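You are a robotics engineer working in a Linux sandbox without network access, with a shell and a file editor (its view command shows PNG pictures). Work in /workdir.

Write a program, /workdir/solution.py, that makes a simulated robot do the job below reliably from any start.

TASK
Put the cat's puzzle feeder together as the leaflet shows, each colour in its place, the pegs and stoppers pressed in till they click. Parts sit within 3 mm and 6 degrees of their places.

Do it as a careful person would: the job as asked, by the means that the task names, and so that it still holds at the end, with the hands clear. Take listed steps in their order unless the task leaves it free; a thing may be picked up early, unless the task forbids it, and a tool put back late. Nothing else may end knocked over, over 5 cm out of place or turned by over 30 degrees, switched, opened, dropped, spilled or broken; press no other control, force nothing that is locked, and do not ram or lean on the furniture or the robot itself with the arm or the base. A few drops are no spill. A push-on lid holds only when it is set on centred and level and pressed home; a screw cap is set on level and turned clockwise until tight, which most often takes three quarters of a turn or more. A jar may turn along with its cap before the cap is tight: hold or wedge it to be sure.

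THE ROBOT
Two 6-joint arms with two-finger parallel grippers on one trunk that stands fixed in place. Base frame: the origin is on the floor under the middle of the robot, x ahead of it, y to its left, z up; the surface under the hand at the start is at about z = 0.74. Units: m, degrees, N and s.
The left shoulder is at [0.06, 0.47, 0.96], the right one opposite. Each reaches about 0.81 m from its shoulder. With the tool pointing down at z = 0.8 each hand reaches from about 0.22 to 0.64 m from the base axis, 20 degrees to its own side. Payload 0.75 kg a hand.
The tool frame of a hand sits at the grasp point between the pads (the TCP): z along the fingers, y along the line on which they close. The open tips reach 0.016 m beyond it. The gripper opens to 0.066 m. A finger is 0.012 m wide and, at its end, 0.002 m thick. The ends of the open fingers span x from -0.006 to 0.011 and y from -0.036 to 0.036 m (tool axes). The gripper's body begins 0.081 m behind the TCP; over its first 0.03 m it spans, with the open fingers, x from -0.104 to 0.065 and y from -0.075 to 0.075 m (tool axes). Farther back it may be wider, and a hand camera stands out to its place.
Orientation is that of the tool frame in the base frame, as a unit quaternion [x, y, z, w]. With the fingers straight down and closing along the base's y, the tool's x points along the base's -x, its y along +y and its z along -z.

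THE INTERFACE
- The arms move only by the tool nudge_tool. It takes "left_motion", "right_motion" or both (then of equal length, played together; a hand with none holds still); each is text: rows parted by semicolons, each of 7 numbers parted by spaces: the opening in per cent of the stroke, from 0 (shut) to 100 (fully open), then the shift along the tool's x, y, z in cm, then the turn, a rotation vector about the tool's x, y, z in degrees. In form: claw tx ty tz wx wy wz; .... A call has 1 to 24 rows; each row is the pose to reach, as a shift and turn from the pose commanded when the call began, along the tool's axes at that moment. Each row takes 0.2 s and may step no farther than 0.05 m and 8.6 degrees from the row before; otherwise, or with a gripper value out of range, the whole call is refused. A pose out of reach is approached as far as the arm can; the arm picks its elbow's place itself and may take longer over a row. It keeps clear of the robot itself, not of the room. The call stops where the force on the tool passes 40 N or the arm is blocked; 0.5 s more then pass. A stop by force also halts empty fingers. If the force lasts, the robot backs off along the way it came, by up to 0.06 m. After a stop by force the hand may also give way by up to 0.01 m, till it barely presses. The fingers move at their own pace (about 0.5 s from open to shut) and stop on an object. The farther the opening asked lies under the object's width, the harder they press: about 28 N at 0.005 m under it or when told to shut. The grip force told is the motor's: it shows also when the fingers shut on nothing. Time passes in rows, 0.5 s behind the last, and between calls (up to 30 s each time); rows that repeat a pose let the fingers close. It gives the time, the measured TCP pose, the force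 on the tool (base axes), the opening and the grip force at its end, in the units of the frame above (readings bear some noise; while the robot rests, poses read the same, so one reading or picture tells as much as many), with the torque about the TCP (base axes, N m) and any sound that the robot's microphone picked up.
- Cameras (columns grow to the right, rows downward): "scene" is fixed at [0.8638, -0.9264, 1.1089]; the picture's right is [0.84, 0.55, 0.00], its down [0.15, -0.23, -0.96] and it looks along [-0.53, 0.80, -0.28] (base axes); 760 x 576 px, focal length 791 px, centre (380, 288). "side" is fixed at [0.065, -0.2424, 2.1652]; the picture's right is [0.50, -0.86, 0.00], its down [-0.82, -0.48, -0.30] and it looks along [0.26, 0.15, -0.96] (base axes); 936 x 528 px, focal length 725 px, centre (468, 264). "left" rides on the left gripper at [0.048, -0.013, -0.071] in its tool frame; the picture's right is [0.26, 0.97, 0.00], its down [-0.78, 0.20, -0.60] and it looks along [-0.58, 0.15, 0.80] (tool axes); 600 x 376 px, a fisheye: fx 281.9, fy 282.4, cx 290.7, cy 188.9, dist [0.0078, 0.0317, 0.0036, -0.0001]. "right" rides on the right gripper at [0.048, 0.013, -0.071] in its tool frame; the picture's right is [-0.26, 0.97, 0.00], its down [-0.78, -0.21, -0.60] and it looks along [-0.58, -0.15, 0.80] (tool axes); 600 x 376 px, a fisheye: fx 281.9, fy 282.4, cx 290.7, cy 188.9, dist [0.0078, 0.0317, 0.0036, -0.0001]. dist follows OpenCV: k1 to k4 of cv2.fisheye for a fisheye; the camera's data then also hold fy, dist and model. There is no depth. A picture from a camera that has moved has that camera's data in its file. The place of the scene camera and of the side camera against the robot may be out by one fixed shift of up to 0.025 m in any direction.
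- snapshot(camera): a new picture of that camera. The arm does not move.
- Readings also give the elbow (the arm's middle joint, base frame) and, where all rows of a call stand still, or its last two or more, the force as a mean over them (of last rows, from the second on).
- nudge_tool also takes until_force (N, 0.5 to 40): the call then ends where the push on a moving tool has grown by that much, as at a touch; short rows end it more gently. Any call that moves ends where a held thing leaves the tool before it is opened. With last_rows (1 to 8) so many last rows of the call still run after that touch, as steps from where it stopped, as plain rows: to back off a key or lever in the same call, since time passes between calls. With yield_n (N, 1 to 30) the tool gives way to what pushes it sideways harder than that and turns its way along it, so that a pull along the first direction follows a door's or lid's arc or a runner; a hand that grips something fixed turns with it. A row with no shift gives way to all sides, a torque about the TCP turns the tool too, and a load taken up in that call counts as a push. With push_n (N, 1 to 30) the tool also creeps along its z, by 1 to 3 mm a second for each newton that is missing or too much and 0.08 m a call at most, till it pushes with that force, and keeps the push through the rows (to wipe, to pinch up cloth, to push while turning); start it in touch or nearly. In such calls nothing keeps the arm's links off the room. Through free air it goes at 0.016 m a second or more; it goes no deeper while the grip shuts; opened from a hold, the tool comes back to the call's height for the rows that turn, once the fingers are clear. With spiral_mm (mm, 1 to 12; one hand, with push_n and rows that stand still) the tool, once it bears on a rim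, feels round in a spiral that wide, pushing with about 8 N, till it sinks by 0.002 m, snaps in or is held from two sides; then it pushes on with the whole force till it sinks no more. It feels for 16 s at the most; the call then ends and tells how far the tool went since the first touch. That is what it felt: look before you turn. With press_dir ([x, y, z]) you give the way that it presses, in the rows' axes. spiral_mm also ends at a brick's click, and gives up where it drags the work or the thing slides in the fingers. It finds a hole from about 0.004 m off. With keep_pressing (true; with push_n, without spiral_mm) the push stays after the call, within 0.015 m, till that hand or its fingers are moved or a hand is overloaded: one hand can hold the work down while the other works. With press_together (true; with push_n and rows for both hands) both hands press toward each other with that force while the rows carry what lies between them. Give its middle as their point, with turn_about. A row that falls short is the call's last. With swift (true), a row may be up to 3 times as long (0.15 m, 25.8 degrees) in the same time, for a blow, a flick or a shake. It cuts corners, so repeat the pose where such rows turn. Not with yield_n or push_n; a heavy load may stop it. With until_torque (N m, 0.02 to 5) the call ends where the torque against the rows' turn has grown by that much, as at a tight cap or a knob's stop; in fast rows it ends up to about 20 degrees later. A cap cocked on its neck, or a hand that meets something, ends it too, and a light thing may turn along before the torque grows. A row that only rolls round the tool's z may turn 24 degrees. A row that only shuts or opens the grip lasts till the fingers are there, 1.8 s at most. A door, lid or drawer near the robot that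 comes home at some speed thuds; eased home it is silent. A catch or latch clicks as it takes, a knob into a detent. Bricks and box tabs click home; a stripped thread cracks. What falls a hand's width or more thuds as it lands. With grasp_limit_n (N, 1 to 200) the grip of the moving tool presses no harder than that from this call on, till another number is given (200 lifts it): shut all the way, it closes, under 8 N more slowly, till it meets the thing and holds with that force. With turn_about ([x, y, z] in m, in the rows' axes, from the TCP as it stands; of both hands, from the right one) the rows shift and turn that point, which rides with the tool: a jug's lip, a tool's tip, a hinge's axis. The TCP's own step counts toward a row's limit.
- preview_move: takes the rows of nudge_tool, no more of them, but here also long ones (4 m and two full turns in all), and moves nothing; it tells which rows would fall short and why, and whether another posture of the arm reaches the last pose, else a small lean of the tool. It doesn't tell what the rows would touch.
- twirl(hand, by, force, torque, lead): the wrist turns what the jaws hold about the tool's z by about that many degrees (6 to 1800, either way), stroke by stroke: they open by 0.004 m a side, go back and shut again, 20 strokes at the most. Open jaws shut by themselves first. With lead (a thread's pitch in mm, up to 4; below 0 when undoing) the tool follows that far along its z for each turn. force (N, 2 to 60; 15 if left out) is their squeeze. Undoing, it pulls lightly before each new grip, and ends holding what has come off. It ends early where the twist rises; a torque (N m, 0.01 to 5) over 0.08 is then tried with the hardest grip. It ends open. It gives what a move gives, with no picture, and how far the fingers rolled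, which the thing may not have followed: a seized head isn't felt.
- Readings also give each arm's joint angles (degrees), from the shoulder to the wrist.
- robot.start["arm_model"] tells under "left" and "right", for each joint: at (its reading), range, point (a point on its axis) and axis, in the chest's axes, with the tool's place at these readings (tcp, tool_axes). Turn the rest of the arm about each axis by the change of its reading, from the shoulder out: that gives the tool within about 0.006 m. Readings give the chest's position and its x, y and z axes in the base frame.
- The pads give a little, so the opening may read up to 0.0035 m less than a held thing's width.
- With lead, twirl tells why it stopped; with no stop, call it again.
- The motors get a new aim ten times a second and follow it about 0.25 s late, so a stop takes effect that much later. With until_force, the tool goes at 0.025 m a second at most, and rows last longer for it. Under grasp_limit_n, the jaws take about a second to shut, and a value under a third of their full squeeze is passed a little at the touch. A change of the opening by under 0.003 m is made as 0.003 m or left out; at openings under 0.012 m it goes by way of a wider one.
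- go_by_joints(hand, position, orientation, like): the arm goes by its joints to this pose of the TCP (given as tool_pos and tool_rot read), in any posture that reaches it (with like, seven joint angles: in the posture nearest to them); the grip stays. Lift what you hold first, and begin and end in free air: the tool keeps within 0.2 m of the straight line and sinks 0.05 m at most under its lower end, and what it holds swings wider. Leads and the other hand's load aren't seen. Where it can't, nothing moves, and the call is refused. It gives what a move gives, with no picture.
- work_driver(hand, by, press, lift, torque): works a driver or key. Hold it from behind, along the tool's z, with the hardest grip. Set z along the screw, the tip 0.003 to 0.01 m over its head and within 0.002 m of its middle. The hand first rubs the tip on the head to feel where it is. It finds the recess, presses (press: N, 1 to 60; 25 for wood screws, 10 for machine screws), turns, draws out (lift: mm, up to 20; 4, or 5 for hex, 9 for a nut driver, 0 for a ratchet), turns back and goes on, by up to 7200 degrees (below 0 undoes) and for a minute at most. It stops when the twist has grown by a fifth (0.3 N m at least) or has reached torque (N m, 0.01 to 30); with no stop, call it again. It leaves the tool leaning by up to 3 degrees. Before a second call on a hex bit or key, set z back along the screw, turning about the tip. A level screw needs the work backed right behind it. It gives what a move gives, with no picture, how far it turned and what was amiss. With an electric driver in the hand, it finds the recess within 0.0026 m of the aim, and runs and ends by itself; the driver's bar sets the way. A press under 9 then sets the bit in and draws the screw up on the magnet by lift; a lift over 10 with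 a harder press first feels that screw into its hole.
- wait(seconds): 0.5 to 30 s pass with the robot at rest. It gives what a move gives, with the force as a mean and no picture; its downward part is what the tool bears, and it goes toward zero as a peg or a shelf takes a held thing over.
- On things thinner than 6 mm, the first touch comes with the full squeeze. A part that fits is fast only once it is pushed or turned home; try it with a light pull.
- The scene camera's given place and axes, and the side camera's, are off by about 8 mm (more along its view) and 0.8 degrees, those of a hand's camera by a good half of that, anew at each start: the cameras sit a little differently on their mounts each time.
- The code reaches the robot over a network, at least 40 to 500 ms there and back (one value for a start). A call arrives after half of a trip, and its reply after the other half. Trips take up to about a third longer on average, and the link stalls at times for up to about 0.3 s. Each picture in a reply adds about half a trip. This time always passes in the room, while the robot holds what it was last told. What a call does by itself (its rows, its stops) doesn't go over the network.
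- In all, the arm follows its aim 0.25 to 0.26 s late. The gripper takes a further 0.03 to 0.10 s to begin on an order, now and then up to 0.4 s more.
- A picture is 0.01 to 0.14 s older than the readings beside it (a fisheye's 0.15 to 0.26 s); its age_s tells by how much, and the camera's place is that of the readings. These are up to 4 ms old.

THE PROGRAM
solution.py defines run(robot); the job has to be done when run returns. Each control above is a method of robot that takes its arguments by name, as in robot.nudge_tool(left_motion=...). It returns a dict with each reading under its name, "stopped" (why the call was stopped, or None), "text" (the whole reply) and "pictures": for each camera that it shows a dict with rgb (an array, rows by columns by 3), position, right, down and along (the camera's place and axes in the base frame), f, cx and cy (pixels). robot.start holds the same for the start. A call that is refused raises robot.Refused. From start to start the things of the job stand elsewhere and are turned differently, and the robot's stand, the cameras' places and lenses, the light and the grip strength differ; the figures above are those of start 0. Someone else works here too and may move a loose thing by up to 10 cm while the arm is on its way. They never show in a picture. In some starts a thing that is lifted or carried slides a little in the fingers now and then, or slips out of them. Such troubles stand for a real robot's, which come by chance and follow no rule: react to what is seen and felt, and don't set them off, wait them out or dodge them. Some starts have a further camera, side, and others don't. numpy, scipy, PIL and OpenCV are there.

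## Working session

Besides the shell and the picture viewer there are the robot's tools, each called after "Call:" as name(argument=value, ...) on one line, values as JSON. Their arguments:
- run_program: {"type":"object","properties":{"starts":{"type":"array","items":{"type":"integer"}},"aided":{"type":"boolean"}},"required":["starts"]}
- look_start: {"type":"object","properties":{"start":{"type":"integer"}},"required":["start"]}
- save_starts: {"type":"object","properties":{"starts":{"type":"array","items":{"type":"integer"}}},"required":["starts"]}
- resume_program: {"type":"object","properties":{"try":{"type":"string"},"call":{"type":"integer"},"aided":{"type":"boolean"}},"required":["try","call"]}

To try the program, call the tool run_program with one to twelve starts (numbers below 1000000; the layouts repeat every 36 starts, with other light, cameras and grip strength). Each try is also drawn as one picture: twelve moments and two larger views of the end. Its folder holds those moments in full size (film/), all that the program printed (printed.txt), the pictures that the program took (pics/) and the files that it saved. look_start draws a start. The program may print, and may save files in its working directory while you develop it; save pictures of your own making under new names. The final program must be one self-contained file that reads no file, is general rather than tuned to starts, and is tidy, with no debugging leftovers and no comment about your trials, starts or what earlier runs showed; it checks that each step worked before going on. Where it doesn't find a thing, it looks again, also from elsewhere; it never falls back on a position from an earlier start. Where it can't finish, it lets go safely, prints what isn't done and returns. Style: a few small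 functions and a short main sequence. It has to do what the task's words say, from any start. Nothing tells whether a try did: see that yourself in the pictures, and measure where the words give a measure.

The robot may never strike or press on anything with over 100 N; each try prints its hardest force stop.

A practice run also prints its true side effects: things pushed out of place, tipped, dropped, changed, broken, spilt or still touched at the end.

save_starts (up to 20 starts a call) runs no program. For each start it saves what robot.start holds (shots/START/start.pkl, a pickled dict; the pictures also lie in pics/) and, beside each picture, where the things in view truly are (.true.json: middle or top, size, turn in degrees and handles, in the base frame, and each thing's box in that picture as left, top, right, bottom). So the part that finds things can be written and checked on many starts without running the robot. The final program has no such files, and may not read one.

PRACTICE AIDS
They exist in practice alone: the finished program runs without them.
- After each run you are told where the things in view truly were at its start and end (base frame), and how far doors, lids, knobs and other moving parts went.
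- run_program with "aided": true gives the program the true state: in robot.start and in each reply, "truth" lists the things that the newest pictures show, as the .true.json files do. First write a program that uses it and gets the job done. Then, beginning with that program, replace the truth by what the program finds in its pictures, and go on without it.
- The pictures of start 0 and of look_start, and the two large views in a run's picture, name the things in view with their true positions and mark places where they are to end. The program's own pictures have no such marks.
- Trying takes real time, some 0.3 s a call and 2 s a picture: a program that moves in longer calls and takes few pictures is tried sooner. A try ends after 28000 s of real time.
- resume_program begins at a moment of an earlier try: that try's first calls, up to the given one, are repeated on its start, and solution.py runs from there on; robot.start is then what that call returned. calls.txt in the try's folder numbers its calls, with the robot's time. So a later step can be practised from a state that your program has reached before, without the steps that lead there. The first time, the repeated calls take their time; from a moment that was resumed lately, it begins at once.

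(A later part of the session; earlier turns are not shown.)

```bash
cd /workdir; cat src/p5_plan.py src/p6_cell.py
```

```text
# ---------------------------------------------------------------- parts and grasps

@dataclass(eq=False)
class Kind:
    """A kind of part. Its goals lie in the base's frame, its racks in the mat's; it rests with one of ups upward.
    It goes into its hole by entry, and has found that hole once it is in by lead."""
    name: str
    shape: Shape
    paint: Paint
    turns: np.ndarray
    ups: list
    grasps: list
    goals: list
    entry: float
    racks: list = field(default_factory=list)
    clicks: bool = False
    lead: float = 0.003


@dataclass(eq=False)
class Part:
    """A part that was found. It counts as seen with a score of least or more."""
    kind: Kind
    pose: np.ndarray
    goal: object = None
    score: float = 0.0
    least: float = 1.0
    fittings: int = 0

    @property
    def centre(self):
        return carry(self.pose, self.kind.shape.middle[None])[0]


@dataclass(eq=False)
class Grasp:
    """The tool's pose in the part's frame. The risk counts only when the part is fitted; a rough grasp never fits it."""
    pose: np.ndarray
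    width: float
    cost: float = 0.0
    risk: float = 0.0

    @property
    def rough(self):
        return self.risk == np.inf


def pinches(width, depth, leans, *points, turn=np.eye(4), risk=0):
    """Grasps that close along the turned y axis, with the tips depth past a point (y, z, cost)."""
    return [Grasp(shift((0, y, z)) @ turn @ aim((0, 0, 0), 0, lean) @ shift(depth * Z - TIP), width, cost, risk)
            for y, z, cost in points for lean in leans]


def places(spots, z):
    return [shift((*spot, z)) for spot in spots]


ROUND, HALF = spin(2, np.arange(0, 360, 15) * DEG), spin(2, np.array([0, np.pi]))
UP, DOWN, X_UP, Y_UP, ACROSS = np.eye(4), spin(0, np.pi), spin(1, -np.pi / 2), spin(0, np.pi / 2), spin(2, np.pi / 2)
STEEP, SIDEWAYS, BELOW = np.arange(-60, 61, 10), np.array([-120, -105, -90, -75, 75, 90, 105, 120]), np.array([-150, 150, 180])
SLANT = np.r_[STEEP, -55, -45, 45, 55, SIDEWAYS]
KIT = [
    Kind("post", POST, Paint(50, 0.06, 0.27, bright=85), HALF, [X_UP, Y_UP],
         pinches(0.022, 0.003, SLANT, (0, 0.04, 0), (0, 0.054, 0.2), (0, 0.07, 0.8)) + pinches(0.022, 0.003, SIDEWAYS, (0, 0.025, 0.4))
         + pinches(0.014, 0.004, SLANT, (0, 0.045, 0.1), turn=ACROSS),
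         places(POST_HOLES, 0.008), 0.014, places([(-0.365, 0.025), (-0.305, 0.025)], 0)),
    Kind("drum", DRUM, Paint(-63, 0.06), np.vstack([ROUND, DOWN @ ROUND]), [X_UP],
         pinches(0.038, 0.008, np.arange(40, 141, 10), (0, 0, 0), (0, 0.022, 0.6), (0, -0.022, 0.6)),
         [shift((-0.075, 0.06, 0.072)) @ X_UP], 0.023),
    Kind("stopper", STOPPER, Paint(25, -0.035, 0.11, bright=90, shade=0.85), HALF, [X_UP, Y_UP, DOWN],
         pinches(0.0214, 0.001, np.r_[SLANT, BELOW], (0, 0.007, 0))
         + pinches(0.0136, 0.001, np.r_[SLANT, BELOW], (0, 0.007, 0), turn=ACROSS, risk=3)
         + pinches(0.0128, 0.001, np.r_[SIDEWAYS, BELOW], (0, -0.008, 0.5), turn=ACROSS)
         + pinches(0.026, 0.001, np.arange(-90, 90, 10), (0, -0.001, 0.8), turn=Y_UP),
         places(POST_HOLES, 0.093), 0.014, clicks=True),
    Kind("tall peg", TALL, Paint(152, 0.08), ROUND, [X_UP],
         pinches(0.018, 0.004, SLANT, (0, 0.034, 0)) + pinches(0.018, 0.004, SIDEWAYS, (0, 0.012, 0.2)),
         places(TALL_HOLES, DECK), 0.013, places(PEG_RACK, 0.014), True, 0.001),
    Kind("short peg", SHORT, Paint(52, 0.27, dark=85), ROUND, [X_UP],
         pinches(0.018, 0.004, SLANT, (0, 0.018, 0)) + pinches(0.018, 0.004, SIDEWAYS, (0, 0.005, 0.3))
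         + pinches(0.0096, 0.003, SIDEWAYS, (0, -0.008, 0.8)),
         places(SHORT_HOLES, DECK), 0.013, places(PEG_RACK, 0.014), True, 0.001),
    Kind("fence", FENCE, Paint(213, 0.1), HALF, [X_UP],
         pinches(0.006, 0.004, np.r_[-60:61:5, SIDEWAYS], (0, 0.025, 0), (0.02, 0.024, 0.6), (-0.02, 0.024, 0.6),
                 (0.028, 0.029, 1.2), (-0.028, 0.029, 1.2), turn=ACROSS)
         + pinches(0.04, 0.0015, (-20, 0, 20), (0, 0.02, 1), turn=X_UP @ ACROSS),
         places(FENCE_SLOTS, 0.008), 0.014, places([(u, -0.085) for u in (0.244, 0.29, 0.336)], 0)),
    Kind("well", WELL, Paint(50, -0.025, 0.08, dark=70), ROUND, [UP, spin(0, 0.6), X_UP, DOWN],
         pinches(0.044, 0.002, SLANT, (0, 0.022, 0)) + pinches(0.044, 0.002, np.r_[SIDEWAYS, BELOW], (0, 0.008, 0.3)),
         places(RECESSES, 0.008), 0.014),
    *[Kind(name + " cover", COVER, Paint(hue, dull), ROUND, [UP, spin(0, 0.6), spin(0, 2.3)],
           pinches(0.0154, 0.002, STEEP, (0, 0.02, 0)) + pinches(0.048, 0.003, np.r_[SIDEWAYS, BELOW], (0, 0.009, 0.8)),
           places([spot], 0.031), 0.007)
      for name, hue, dull, spot in zip(("red", "yellow", "blue"), (31, 80, 252), (0.16, 0.17, 0.1), RECESSES)]]


def rests(kind):
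    """The ways in which a kind may lie, flat or leaning, without those that look alike."""
    leans = twist(np.c_[np.zeros((5, 3)), [0, 0.4, -0.4, 0, 0], [0, 0, 0, 0.4, -0.4], np.zeros(5)])
    poses = (ROUND[:, None, None] @ leans[:, None] @ np.array(kind.ups)).reshape(-1, 4, 4)
    sides = (poses[:, None] @ kind.turns)[..., :3, 0]
    looks = np.c_[poses[:, :3, 2], np.einsum("nki,nkj->nij", sides, sides).reshape(-1, 9) / len(kind.turns)]
    return poses[np.unique((looks * 9.7).round(), axis=0, return_index=True)[1]]


BULK = [grid([-0.012, 0.012], np.linspace(-0.06, 0.06, 7), [-0.097], [0.02]), grid([-0.089, -0.066, -0.04], [-0.012, 0.012], [-0.1, -0.122], [0.021]),
        grid([0.048], [-0.014, 0.014], [-0.083, -0.1], [0.022]), grid([0], [0], [-0.145, -0.2], [0.045])]
BACK, LIFT = 0.05, 0.04


def hand(opening):
    """Groups of spheres (x, y, z, radius) that cover the hand, tips first, with more room the farther they lie from the tips."""
    tip = np.array([(x, y, 0.0155, 0) for y in (0, 0.0023) for x in (-0.0013, 0.0036, 0.0084)])
    root = np.array([(x, y, -0.05, 0.002) for x, y in ((-0.025, 0.0085), (0, 0.0085), (0.0215, 0.0085),
                                                       (-0.025, 0.0185), (0, 0.027), (0.0215, 0.031))])
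    slices = [np.vstack(some) for some in np.split(np.array([tip + t * (root - tip) for t in np.linspace(0, 1, 12) ** 1.4]), 4)]
    finger = [group + [0, opening / 2, 0, 0] for group in (*slices, grid([-0.015, 0.018], [0.018], [-0.056, -0.074], [0.015]))]
    return [group * [1, side, 1, 1] for group in finger for side in (1, -1)] + BULK


def swept(width, opening):
    """Spheres for the hand as it comes in with that opening and shuts to that width, with nothing else deep in its jaws."""
    jaws = grid([-0.016, 0, 0.016], [0], [-0.034, -0.048], [0.005])
    return np.vstack(hand(opening) + hand(width)[:10] + [jaws] + [group - [0, 0, BACK, 0.004] for group in BULK])


def hand_hulls(tool, opening):
    return np.array([np.c_[Shape.SIDES, -(group[:, :3] @ Shape.SIDES.T + group[:, 3:]).max(0)] for group in hand(opening)]) @ inv(tool)


def gaps(tools, spheres, hulls):
    """The gap between the spheres, carried by each tool pose, and each convex body: (poses, bodies)."""
    points, radius = carry(tools, spheres[:, :3]).astype(np.float32), spheres[:, 3].astype(np.float32)
    out = np.ones((len(tools), len(hulls)))
    for i in np.flatnonzero((outside(hulls, tools[:, :3, 3] - 0.08 * tools[:, :3, 2]) < 0.2).any(1)):
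        out[:, i] = (outside(hulls[i].astype(np.float32), points.reshape(-1, 3)).reshape(len(tools), -1) - radius).min(1)
    return out


def crowding(gap, scale=0.003):
    return np.where(gap.min(-1) > -scale, np.exp(-np.maximum(gap, -scale) / scale).sum(-1), np.inf)


def body_gap(q):
    """The gap between the back of a hand and the robot's bench or that arm's foot."""
    spheres = np.vstack(BULK)
    x, y, z = np.moveaxis(carry(links(1, q)[1], spheres[:, :3]), -1, 0)
    return (np.minimum(np.maximum(x - 0.17, z - 0.835), np.maximum(np.hypot(x - 0.06, y - 0.47) - 0.1, z - 0.92)) - spheres[:, 3]).min(-1)


def strain(q, spare=3.5):
    """What joint angles cost: nothing in the middle of their ranges, too much beyond them or at the robot's body.
    The shoulder keeps so many degrees to spare, which it needs in order to press."""
    room = np.minimum(q - LIMITS[0], LIMITS[1] - q - np.radians([0, spare, 0, 0, 0, 0])) / np.radians([5, 5, 15, 20, 10, 8])
    room = np.concatenate([room, (body_gap(q)[..., None] - 0.008) / 0.02], -1)
    return np.where(room.min(-1) > 0, np.exp(-np.maximum(room, 0)).sum(-1), np.inf)


SLACKS = [(0.016, 0), (0.008, 0.5), (0.004, 2)]


def stances(arm, kind, T, grasps, hulls, pressing):
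    """For each grasp of a part at T, the best of its like ways: the cost, the tool's pose and the opening."""
    tools = T @ kind.turns @ np.array([grasp.pose for grasp in grasps])[:, None]
    cost = ((np.arccos(np.clip(-tools[..., 2, 2], -1, 1)) / (70 * DEG)) ** 2 + 4 * tools[..., 2, 1] ** 2
            + np.where((tools[..., 2, 2] < -0.1) & (abs(tools[..., 2, 1]) < 0.65), 0, np.inf))
    ok = np.isfinite(cost)
    q = arm.joints(np.array([tools[ok], tools[ok] @ shift(-BACK * Z), shift(LIFT * Z) @ tools[ok]]))
    cost[ok] += strain(q, 3.5 * pressing).max(0) + np.where(abs(q - q[0]).max((0, 2)) < 40 * DEG, 0, np.inf)
    widths = np.array([grasp.width for grasp in grasps])
    crowd, opening = np.full(cost.shape, np.inf), np.zeros(cost.shape)
    for width, (slack, extra) in product(set(widths), SLACKS):
        ok = np.isfinite(cost) & (widths == width)[:, None] & (crowd > extra)
        if ok.any():
            value = 2 * crowding(gaps(tools[ok], swept(width, min(width + slack, STROKE)), hulls)) + extra
            opening[ok], crowd[ok] = np.where(value < crowd[ok], width + slack, opening[ok]), np.minimum(value, crowd[ok])
    best = np.arange(len(grasps)), np.argmin(cost + crowd, 1)
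    return (cost + crowd)[best] + [grasp.cost for grasp in grasps], tools[best], np.minimum(opening[best], STROKE)


# ---------------------------------------------------------------- the work cell

FAINT, LIKELY, SURE = 0.3, 0.5, 0.68
SQUARE = grid(np.arange(-2, 3), np.arange(-2, 3), [0])


def odds(T):
    """Parts seldom lie upside down."""
    return 0.8 if T[2, 2] < -0.5 else 1.0


def likeliest(kind, poses, plane, views, masks):
    """The few poses that best cover the kind's paint and meet edges: one from each row at most, moved a little in the plane."""
    shape, ranked = kind.shape, []
    inner = carry(poses, shape.middle + 0.9 * (shape.samples - shape.middle))
    fill = painted(kind.paint, inner.reshape(len(poses), -1, 3), views, masks).reshape(inner.shape[:3]).mean(-1)
    for i in np.argsort(-fill.max(1))[:90]:
        near, edges, count = shift(0.0015 * plane) @ poses[i, fill[i].argmax()], 0, 10
        for view, camera in ((view, inv(view.pose)) for view in views[:3]):
            outline = view.outline(shape, camera @ near[12], 0.015)
            edges, count = edges + view.match(outline, camera @ near, 1.5), count + outline[2].sum()
        T = near[edges.argmax()]
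        ranked.append((edges.max() / count * np.sqrt(fill[i].max()) * odds(T) / (1 + spill(kind.paint, shape, T, views[:2], masks)), T))
    return [T for _, T in sorted(ranked, key=lambda one: -one[0])[:4]]


class Cell:
    """The two arms and all that is known about the table."""
    GROUND = Shape(block(0, 0, 3, 3, -0.2, TABLE))

    def __init__(self, robot):
        self.link, self.rig = Link(robot), Rig()
        self.arms = [Arm(self.link, self.rig, side) for side in (-1, 1)]
        self.parts, self.views, self.hints, self.blanks = [], [], [], []
        self.oriented, self.stray, self.leaflet, self.lost_at = False, False, None, None

    def fixtures(self):
        hulls = [self.GROUND.hulls, MAT.hulls, BASE.bounds(self.rig.base)] if self.oriented else [self.GROUND.hulls]
        return np.vstack(hulls + ([] if self.leaflet is None else [LEAFLET.bounds(self.leaflet)]))

    def things(self, *but):
        for arm in self.arms:
            if arm.held:
                arm.held.pose = arm.tool() @ arm.grip
        for part in self.parts:
            if part.goal is not None:
                part.pose = self.rig.base @ part.goal
        return np.vstack([BASE.hulls[:0]] + [part.kind.shape.bounds(part.pose) for part in self.parts if part not in but])

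    def obstacles(self, *but):
        return np.vstack([self.fixtures(), self.things(*but)])

    def loose(self, kind):
        return [part for part in self.parts if part.kind is kind and part.goal is None]

    def lacks(self, kind):
        return len(kind.goals) - sum(part.kind is kind for part in self.parts)

    def snap(self, arm):
        return self.link("snapshot", camera=arm.name)["pictures"][arm.name]

    def look(self, arm):
        view = View(self.snap(arm), arm)
        self.stray = not self.rig.register(view, np.vstack([self.things(), self.other(arm).hulls()]))
        return view

    def watch(self, arm):
        """A look before a fine move, for which the mat and the base have to be in their places."""
        view = self.look(arm)
        if self.stray:
            raise Trouble("the base or the mat has moved")
        return view

    def route(self, arm, start, end):
        """Joint readings from start to end, arched up and drawn in as far as the scene calls for."""
        def gap(q):
            return np.minimum(gaps(arm.tool(q), spheres, hulls).min(1), body_gap(q) + 0.01)

        spheres, hulls = np.vstack(hand(arm.width)), np.vstack([self.obstacles(arm.held), self.other(arm).hulls()])
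        if arm.held:
            spheres = np.vstack([spheres, np.c_[carry(arm.grip, arm.held.kind.shape.samples), np.zeros(40)]])
        t, best = np.linspace(0, 1, 25)[:, None], (-np.inf, None)
        need = np.minimum(0.03, np.minimum(gap(start[None]) + 0.1 * t, gap(end[None]) + 0.1 * (1 - t)))[:, 0] - 0.004
        for rise, tuck in ((0, 0), (4, 0), (8, 0), (14, 0), (14, 12), (22, 10), (30, 25), (45, 35)):
            arch = np.minimum(1, 6 * np.minimum(t, 1 - t)) * np.radians([0, -rise - tuck / 2, tuck, 0, 0, 0])
            path = start + np.clip(1.2 * t - 0.1 if rise else t, 0, 1) * (end - start) + arch
            room = (gap(path) - need).min()
            best = max(best, (room, path[[2, 4, 12, 20, 22, 24]] if rise else path[[12, 24]]), key=lambda one: one[0])
            if room > 0:
                break
        return list(best[1])

    def park(self, arm):
        self.travel(arm, solve_arm(arm.side, aim((0.3, 0.48 * arm.side, 1.03), 0)))

    def travel(self, arm, end, opening=None):
        arm.follow(self.route(arm, arm.q, end) + [end], opening)

    def other(self, arm):
        return self.arms[self.arms[0] is arm]

    def use(self, arm):
        """Gets the other arm out of the way."""
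        other = self.other(arm)
        if links(other.side, other.q)[1][1, 3] * other.side < 0.44:
            self.park(other)

    def viewpoint(self, arm, target, distance, heading=90):
        """The joint readings and their cost for a clear view of the target, looking toward about that heading."""
        headings, leans = grid(np.arange(0, 360, 15), np.arange(-15, 50, 10)).T
        tools = spin(2, headings * DEG) @ spin(1, np.pi - leans * DEG)
        tools = shift(target) @ tools @ shift(-arm.mount[:3, 3] - distance * unit(np.array([-0.26, 0.04 * arm.side, 1])))
        q = arm.joints(tools)
        cost = strain(q) + ((leans + 10) / 45) ** 2 + (1 - np.cos((headings - heading) * DEG)) + 0.1 * norm(q - arm.q)
        cost += crowding(gaps(tools, np.vstack(hand(STROKE)), self.obstacles()) - 0.025, 0.02)
        return cost.min(), q[cost.argmin()]

    def look_at(self, target, distance, heading=90):
        cost, q, arm = min(((*self.viewpoint(arm, target, distance, heading), arm) for arm in self.arms if not arm.held),
                           key=lambda one: one[0])
        if np.isfinite(cost):
            self.use(arm)
            self.travel(arm, q, STROKE)
            return self.look(arm)

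    def orient(self):
        """Finds each camera's mount, the base and the mat, and with them each arm's first calibration."""
        spots = grid(np.arange(0.26, 0.64, 0.012), np.arange(-0.24, 0.2, 0.012), np.arange(0, 360, 6) * DEG)
        for arm in self.arms:
            arm.anchor()
        for arm in self.arms:
            self.use(arm)
            pictures = [self.link.robot.start["pictures"][arm.name]]
            for x, y, heading in ((0.33, 0.1, -20), (0.28, 0.05, -10), (0.42, 0.12, -15), (0.36, 0.2, -50), (0.3, 0.14, 0)):
                self.travel(arm, solve_arm(arm.side, aim((x, y * arm.side, 1.01), heading * arm.side, -6)), STROKE)
                pictures.append(self.snap(arm))
                arm.mount, match = find_mount(pictures, arm)
                guesses = self.rig.robot @ flat_pose(*spots.T, MAT_HEIGHT)
                if match > 0.8 - 0.05 * len(pictures) and self.place_view(View(pictures[-1], arm), guesses, not self.oriented):
                    break
            else:
                raise Trouble("the base was not found")
        self.find_leaflet()

    def find_base(self):
        """Finds the base and the mat again, if a view of the whole confirms that one of them has moved."""
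        spots = grid(*[np.arange(-0.13, 0.131, 0.01)] * 2, np.arange(-45, 46, 5) * DEG)
        for heading in (90, 45, 135):
            view = self.look_at(self.rig.base[:3, 3], 0.3, heading)
            if view and (not self.stray or self.place_view(view, self.rig.base @ flat_pose(*spots.T), True, 0.7) and not self.stray):
                return
        raise Trouble("the base was not found again")

    def place_view(self, view, guesses, anew, strict=1.0):
        """Calibrates the view's arm by the base; anew also finds the mat, and the base's place on it."""
        T, found = sweep(BASE, guesses, [view], np.array([0.01, 0.01, 0.015, 0.08, 0.08, 0.05]), (7, 5, 3.5, 2.5, 1.5))
        if found.share < 0.7 * strict or found.hits.sum() < 170 * strict:
            return False
        base = flat_pose(*planar(T)) if anew else self.rig.base
        view.pose = base @ inv(T) @ view.pose
        if anew:
            spots = grid(*(base[:2, 3:] + np.arange(-0.18, 0.181, 0.008)), np.arange(-12, 13, 2) * DEG)
            T, found = sweep(MAT, flat_pose(*spots.T), [view], np.array([5, 5, 1, 3, 3, 15]) * 1e-3, (5, 3.5, 2.5, 1.5))
            if found.share < 0.6 * strict or found.hits.sum() < 120 * strict:
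                return False
            back = inv(flat_pose(*planar(T)))
            view.pose, self.rig.robot, self.views = back @ view.pose, back @ self.rig.robot, []
            self.leaflet, self.oriented = None if self.leaflet is None else back @ self.leaflet, True
            base = back @ base
            self.rig.jolt(0.004, 0.005)
        self.rig.adopt(view, base)
        self.stray = not self.rig.register(view, self.things())
        self.views.append(view)
        return True

    def find_leaflet(self):
        spots = grid(np.arange(-0.35, 0.35, 0.015), np.arange(0.13, 0.36, 0.01), np.arange(-30, 31, 3) * DEG)
        self.leaflet = sweep(LEAFLET, flat_pose(*spots.T) @ LEAN, self.views, np.array([10, 4, 6, 5, 20, 20]) * 1e-3, (5, 3.5, 2.5, 1.5))[0]

    def balance(self, arm):
        """Sets the camera's white balance by the mat."""
        spots, tones = grid(np.arange(-0.41, 0.41, 0.01), np.arange(-0.165, 0.135, 0.01), [0]), []
        for view in (view for view in self.views if view.arm is arm):
            points = carry(inv(view.pose), spots)
            seen = view.sees(points, self.fixtures()[2:] @ view.pose)
            tones.append(view.sample(view.rgb, view.project(points)[None])[0][seen])
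        arm.gains = np.array([92, 104, 109]) / np.median(np.vstack(tones), 0)

    def hiding(self, *but):
        """What may hide a part, as a function of the view."""
        hulls = np.vstack([self.fixtures()[1:], self.things(*but)])
        return lambda view: hulls @ view.pose

    def unexplained(self, view):
        """The part of the picture that shows neither the fingers, the leaflet nor a known part."""
        mask, camera = view.clear.copy(), inv(view.pose)
        for shape, T in [(LEAFLET, self.leaflet)] + [(part.kind.shape, part.pose) for part in self.parts]:
            points = carry(camera @ T, shape.points)
            if points[:, 2].max() > 0:
                view.blot(mask, points[cv2.convexHull(view.project(points).astype(np.float32), returnPoints=False)[:, 0]]
                          if shape is not LEAFLET else points)
        return mask

    def best_views(self, views, point, most=4):
        local = [carry(inv(view.pose), point[None]) for view in views]
        hide = self.fixtures()[-1:]
        ranked = [(norm(p)[0] ** 2 / p[0, 2], i) for i, p in enumerate(local) if views[i].sees(p, hide @ views[i].pose)[0]]
        return [views[i] for _, i in sorted(ranked)[:most]]

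    def terrain(self):
        """The height of the fixtures' tops, as a function of points."""
        spots, hulls = grid(np.arange(-0.7, 0.7, 0.002), np.arange(-0.3, 0.4, 0.002), [0]), self.fixtures()[:-1]
        heights = np.max([np.where(outside(hull[None, :12], spots)[0] < 0, -hull[12, 3], TABLE) for hull in hulls], 0).reshape(700, 350)
        return lambda p: heights[np.clip((p[..., 0] * 500 + 350.5).astype(int), 0, 699), np.clip((p[..., 1] * 500 + 150.5).astype(int), 0, 349)]

    def guesses(self, kind, spot, views, masks, ground):
        """The likeliest resting poses near a spot."""
        shape = kind.shape
        poses = shift(spot + 0.17 * shape.radius * SQUARE) @ rests(kind)[:, None] @ shift(-shape.middle)
        rim = carry(poses, shape.samples)
        poses[..., 2, 3] += (ground(rim) - rim[..., 2]).max(-1)
        return likeliest(kind, poses, SQUARE, views, masks)

    def weigh(self, kind, T, views, sigma=(2, 2, 2, 100, 100, 100), blurs=(2.5, 1.5)):
        """Fits a part's outline near T and rates it by its edges and its paint."""
        T, found = fit_pose(kind.shape, T, views, np.array(sigma) * 1e-3, shift(carry(T, kind.shape.middle[None])[0]),
                            self.hiding(), blurs=blurs, gap=0.008)
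        points = carry(T, kind.shape.middle + 0.85 * (kind.shape.samples - kind.shape.middle))
        fill = painted(kind.paint, points[None], views, [view.clear for view in views])[0]
        fill = np.average(fill, weights=1e-3 + (outside(self.fixtures(), points) > 0).all(0))
        return Part(kind, T, score=found.share * fill ** 0.25 * odds(T))

    def search(self, kind, views, least=LIKELY):
        """Adds the missing parts of a kind that the views show at least so well, and notes fainter ones for a closer look."""
        missing, ground = self.lacks(kind), self.terrain()
        masks = {view: self.unexplained(view) for view in views}
        spots = grid(np.linspace(-0.62, 0.62, 310), np.arange(-0.2, 0.38, 0.004), [0]).reshape(310, -1, 3)
        spots[..., 2] = ground(spots) + np.ptp(kind.shape.corners, axis=0).min() / 2
        heat, blur = painted(kind.paint, spots, views, masks.values()), kind.shape.radius / 0.016
        heat[(outside(MAT.hulls[1:, :12], spots.reshape(-1, 3)) < 0.004).any(0).reshape(heat.shape)] *= 0.4
        heat = cv2.GaussianBlur(heat, (0, 0), blur) - 1.3 * cv2.GaussianBlur(heat, (0, 0), 3 * blur)
        peaks = (heat == cv2.dilate(heat, np.ones((5, 5)))) & (heat > 0.04)
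        peaks = list(spots[peaks][np.argsort(-heat[peaks])][:14])
        homes, found = self.homes(kind), []
        for i, spot in enumerate([carry(T, kind.shape.middle[None])[0] for T in homes] + peaks):
            near = self.best_views(views, spot)
            if near and i < len(homes):
                found.append(self.weigh(kind, homes[i], near, (1, 1, 1, 10, 10, 10), ()))
            elif near and sum(part.score > SURE for part in self.apart(found)) < missing:
                found += [self.weigh(kind, T, near) for T in self.guesses(kind, spot, near, [masks[view] for view in near], ground)]
        for part in found:
            part.score -= 0.05 * min(3, sum(norm(blank - part.centre) < 0.015 for blank in self.blanks))
        found = self.apart(found)
        self.parts += [replace(part, least=least) for part in found if part.score > least][:missing]
        self.hints += [part.centre for part in found if FAINT < part.score <= least][:2 * self.lacks(kind)]

    def homes(self, kind):
        """The poses in which a kind stands in its rack or in the base."""
        return kind.racks + [self.rig.base @ goal for goal in kind.goals]

    def apart(self, found):
        """The best of the found parts that don't run into each other or into known ones."""
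        kept = []
        for part in sorted(found, key=lambda one: -one.score):
            hulls = np.vstack([self.things()] + [other.kind.shape.bounds(other.pose) for other in kept])
            shape = part.kind.shape
            core = carry(part.pose, shape.middle + 0.7 * (shape.samples - shape.middle))
            if (outside(hulls, core) < 0).any(0).mean() < 0.1:
                kept.append(part)
        return kept
```

```bash
cd /workdir/dev; cat sv.py d5.py d7.py sub.py mk.sh
```

```text
"cached first-survey views"
from rp import *
NAMES=[r.split('/')[-1] for r in sorted(glob.glob('/workdir/runs/0[12]*_*')) if r.split('/')[-1][:3] in ('018','019','020','021','022') and '395' not in r]
ST=pickle.load(open('/workdir/dev/stoppers.pkl','rb'))
def scene(name):
    R=Run(name); c=R.cell(0); f=R.dir+'/survey.pkl'; L=open(R.dir+'/trace.txt').read().split('\n')
    end=int([l for l in L if l[5:11]=='survey'][0][:4]); ns=[n for n in R.snaps if n<=end][-14:]
    views=[R.view(c,n) for n in ns]
    if not os.path.exists(f):
        for v in views: c.rig.register(v,c.things())
        for v in views: c.rig.register(v,c.things())
        pickle.dump([v.pose for v in views],open(f,'wb'))
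    for v,T in zip(views,pickle.load(open(f,'rb'))): v.pose=T
    c.parts=[p for p in c.parts if p.kind is not KIT[2]]; c.views=views
    return c,views,ST[int(name.split('start')[1])%36]
import os
from rp import *
R=Run('022_start382'); c=R.cell(261,True); P=np.array([-.1853,.047,.0068]); kind=KIT[2]; print([(p.kind.name[:2],p.goal is not None) for p in c.parts][:8],len(c.parts))
V={}
for n in [n for n in R.snaps if 261<n<=338]:
    v=R.view(c,n); c.rig.register(v,c.things()); V[v]=n
views=list(V); near=c.best_views(views,P); print([V[v] for v in near])
old=c.weigh
def weigh(kind,T,vs,*a,**k):
    p=old(kind,T,vs,*a,**k); 
    if norm(p.centre-P)<.03:
        T2,f=fit_pose(kind.shape,p.pose,vs,np.full(6,1e-5),blockers=c.hiding(),gap=.008)
        print('  weigh',(p.centre*1e3).round(),p.pose[2,:3].round(1),'%.2f'%p.score,f.hits,f.counts,[V[v] for v in vs]); W.append(p)
    return p
W=[]; c.weigh=weigh
c.search(kind,views,.35); print([(p.centre*1e3,p.score) for p in c.loose(kind)],c.hints)
W=W or [old(kind,shift(P)@X_UP,near)]
best=max(W,key=lambda p:p.score); ims=[]
for v in near:
    u=v.project(carry(inv(v.pose),P[None]))[0]; im=draw(v,[(kind.shape,best.pose)],3,.008); ims.append(cv2.getRectSubPix(im,(300,300),tuple(u*3)))
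for v in near:
    u=v.project(carry(inv(v.pose),P[None]))[0]; ims.append(cv2.resize(cv2.getRectSubPix(np.dstack([v.likeness(kind.paint)]*3),(100,100),tuple(u)),(300,300)))
sheet(ims,'/workdir/pics/a.png',4)
from sv import *
ims=[];lab=[]
for name in NAMES[int(sys.argv[1])::2]:
    c,views,Ts=scene(name)
    for T in Ts:
        p=carry(T,STOPPER.middle[None])[0]; near=c.best_views(views,p)
        if not near: print(name,'unseen'); continue
        v=near[0]; rgb=cv2.GaussianBlur(v.rgb*v.arm.gains.astype(np.float32),(0,0),1.2)
        inner=carry(T,grid([-.003,0,.003],[-.005,0,.005],[.004,.008])); ringp=p+ring(0,0,-.005,.019,24)
        def col(P):
            q=carry(inv(v.pose),P); ok=v.sees(q); x=v.sample(rgb,v.project(q)[None])[0][ok]; return x
        def feat(x):
            l=x.sum(-1)+30; return np.c_[x.sum(-1)/3,100*(x[:,0]-x[:,2])/l,100*(2*x[:,1]-x[:,0]-x[:,2])/l]
        a,b=feat(col(inner)),feat(col(ringp)); 
        if len(a)<3 or len(b)<6: continue
        b=b[np.argsort(b[:,0])[:len(b)//3]]
        print(name[-3:],v.arm.name[0],np.median(a,0).round(1),np.median(b,0).round(1))
def sub(f,*pairs):
    s=open('/workdir/src/'+f).read()
    for a,b in zip(pairs[::2],pairs[1::2]):
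        assert s.count(a)==1,(f,a,s.count(a))
        s=s.replace(a,b)
    open('/workdir/src/'+f,'w').write(s)
def between(f,a,b,new):
    s=open('/workdir/src/'+f).read(); i=s.index(a); j=s.index(b,i) if b else len(s)
    open('/workdir/src/'+f,'w').write(s[:i]+new+s[j:])
P1,P2,P3,P4,P5,P6,P7,P8='p1_geometry.py p2_models.py p3_vision.py p4_arm.py p5_plan.py p6_cell.py p7_route.py p8_work.py'.split()
cd /workdir; cat src/p*.py > dev/core.py
[ "$1" = sol ] && cat dev/core.py $2 dev/hook.py > solution.py
true
```

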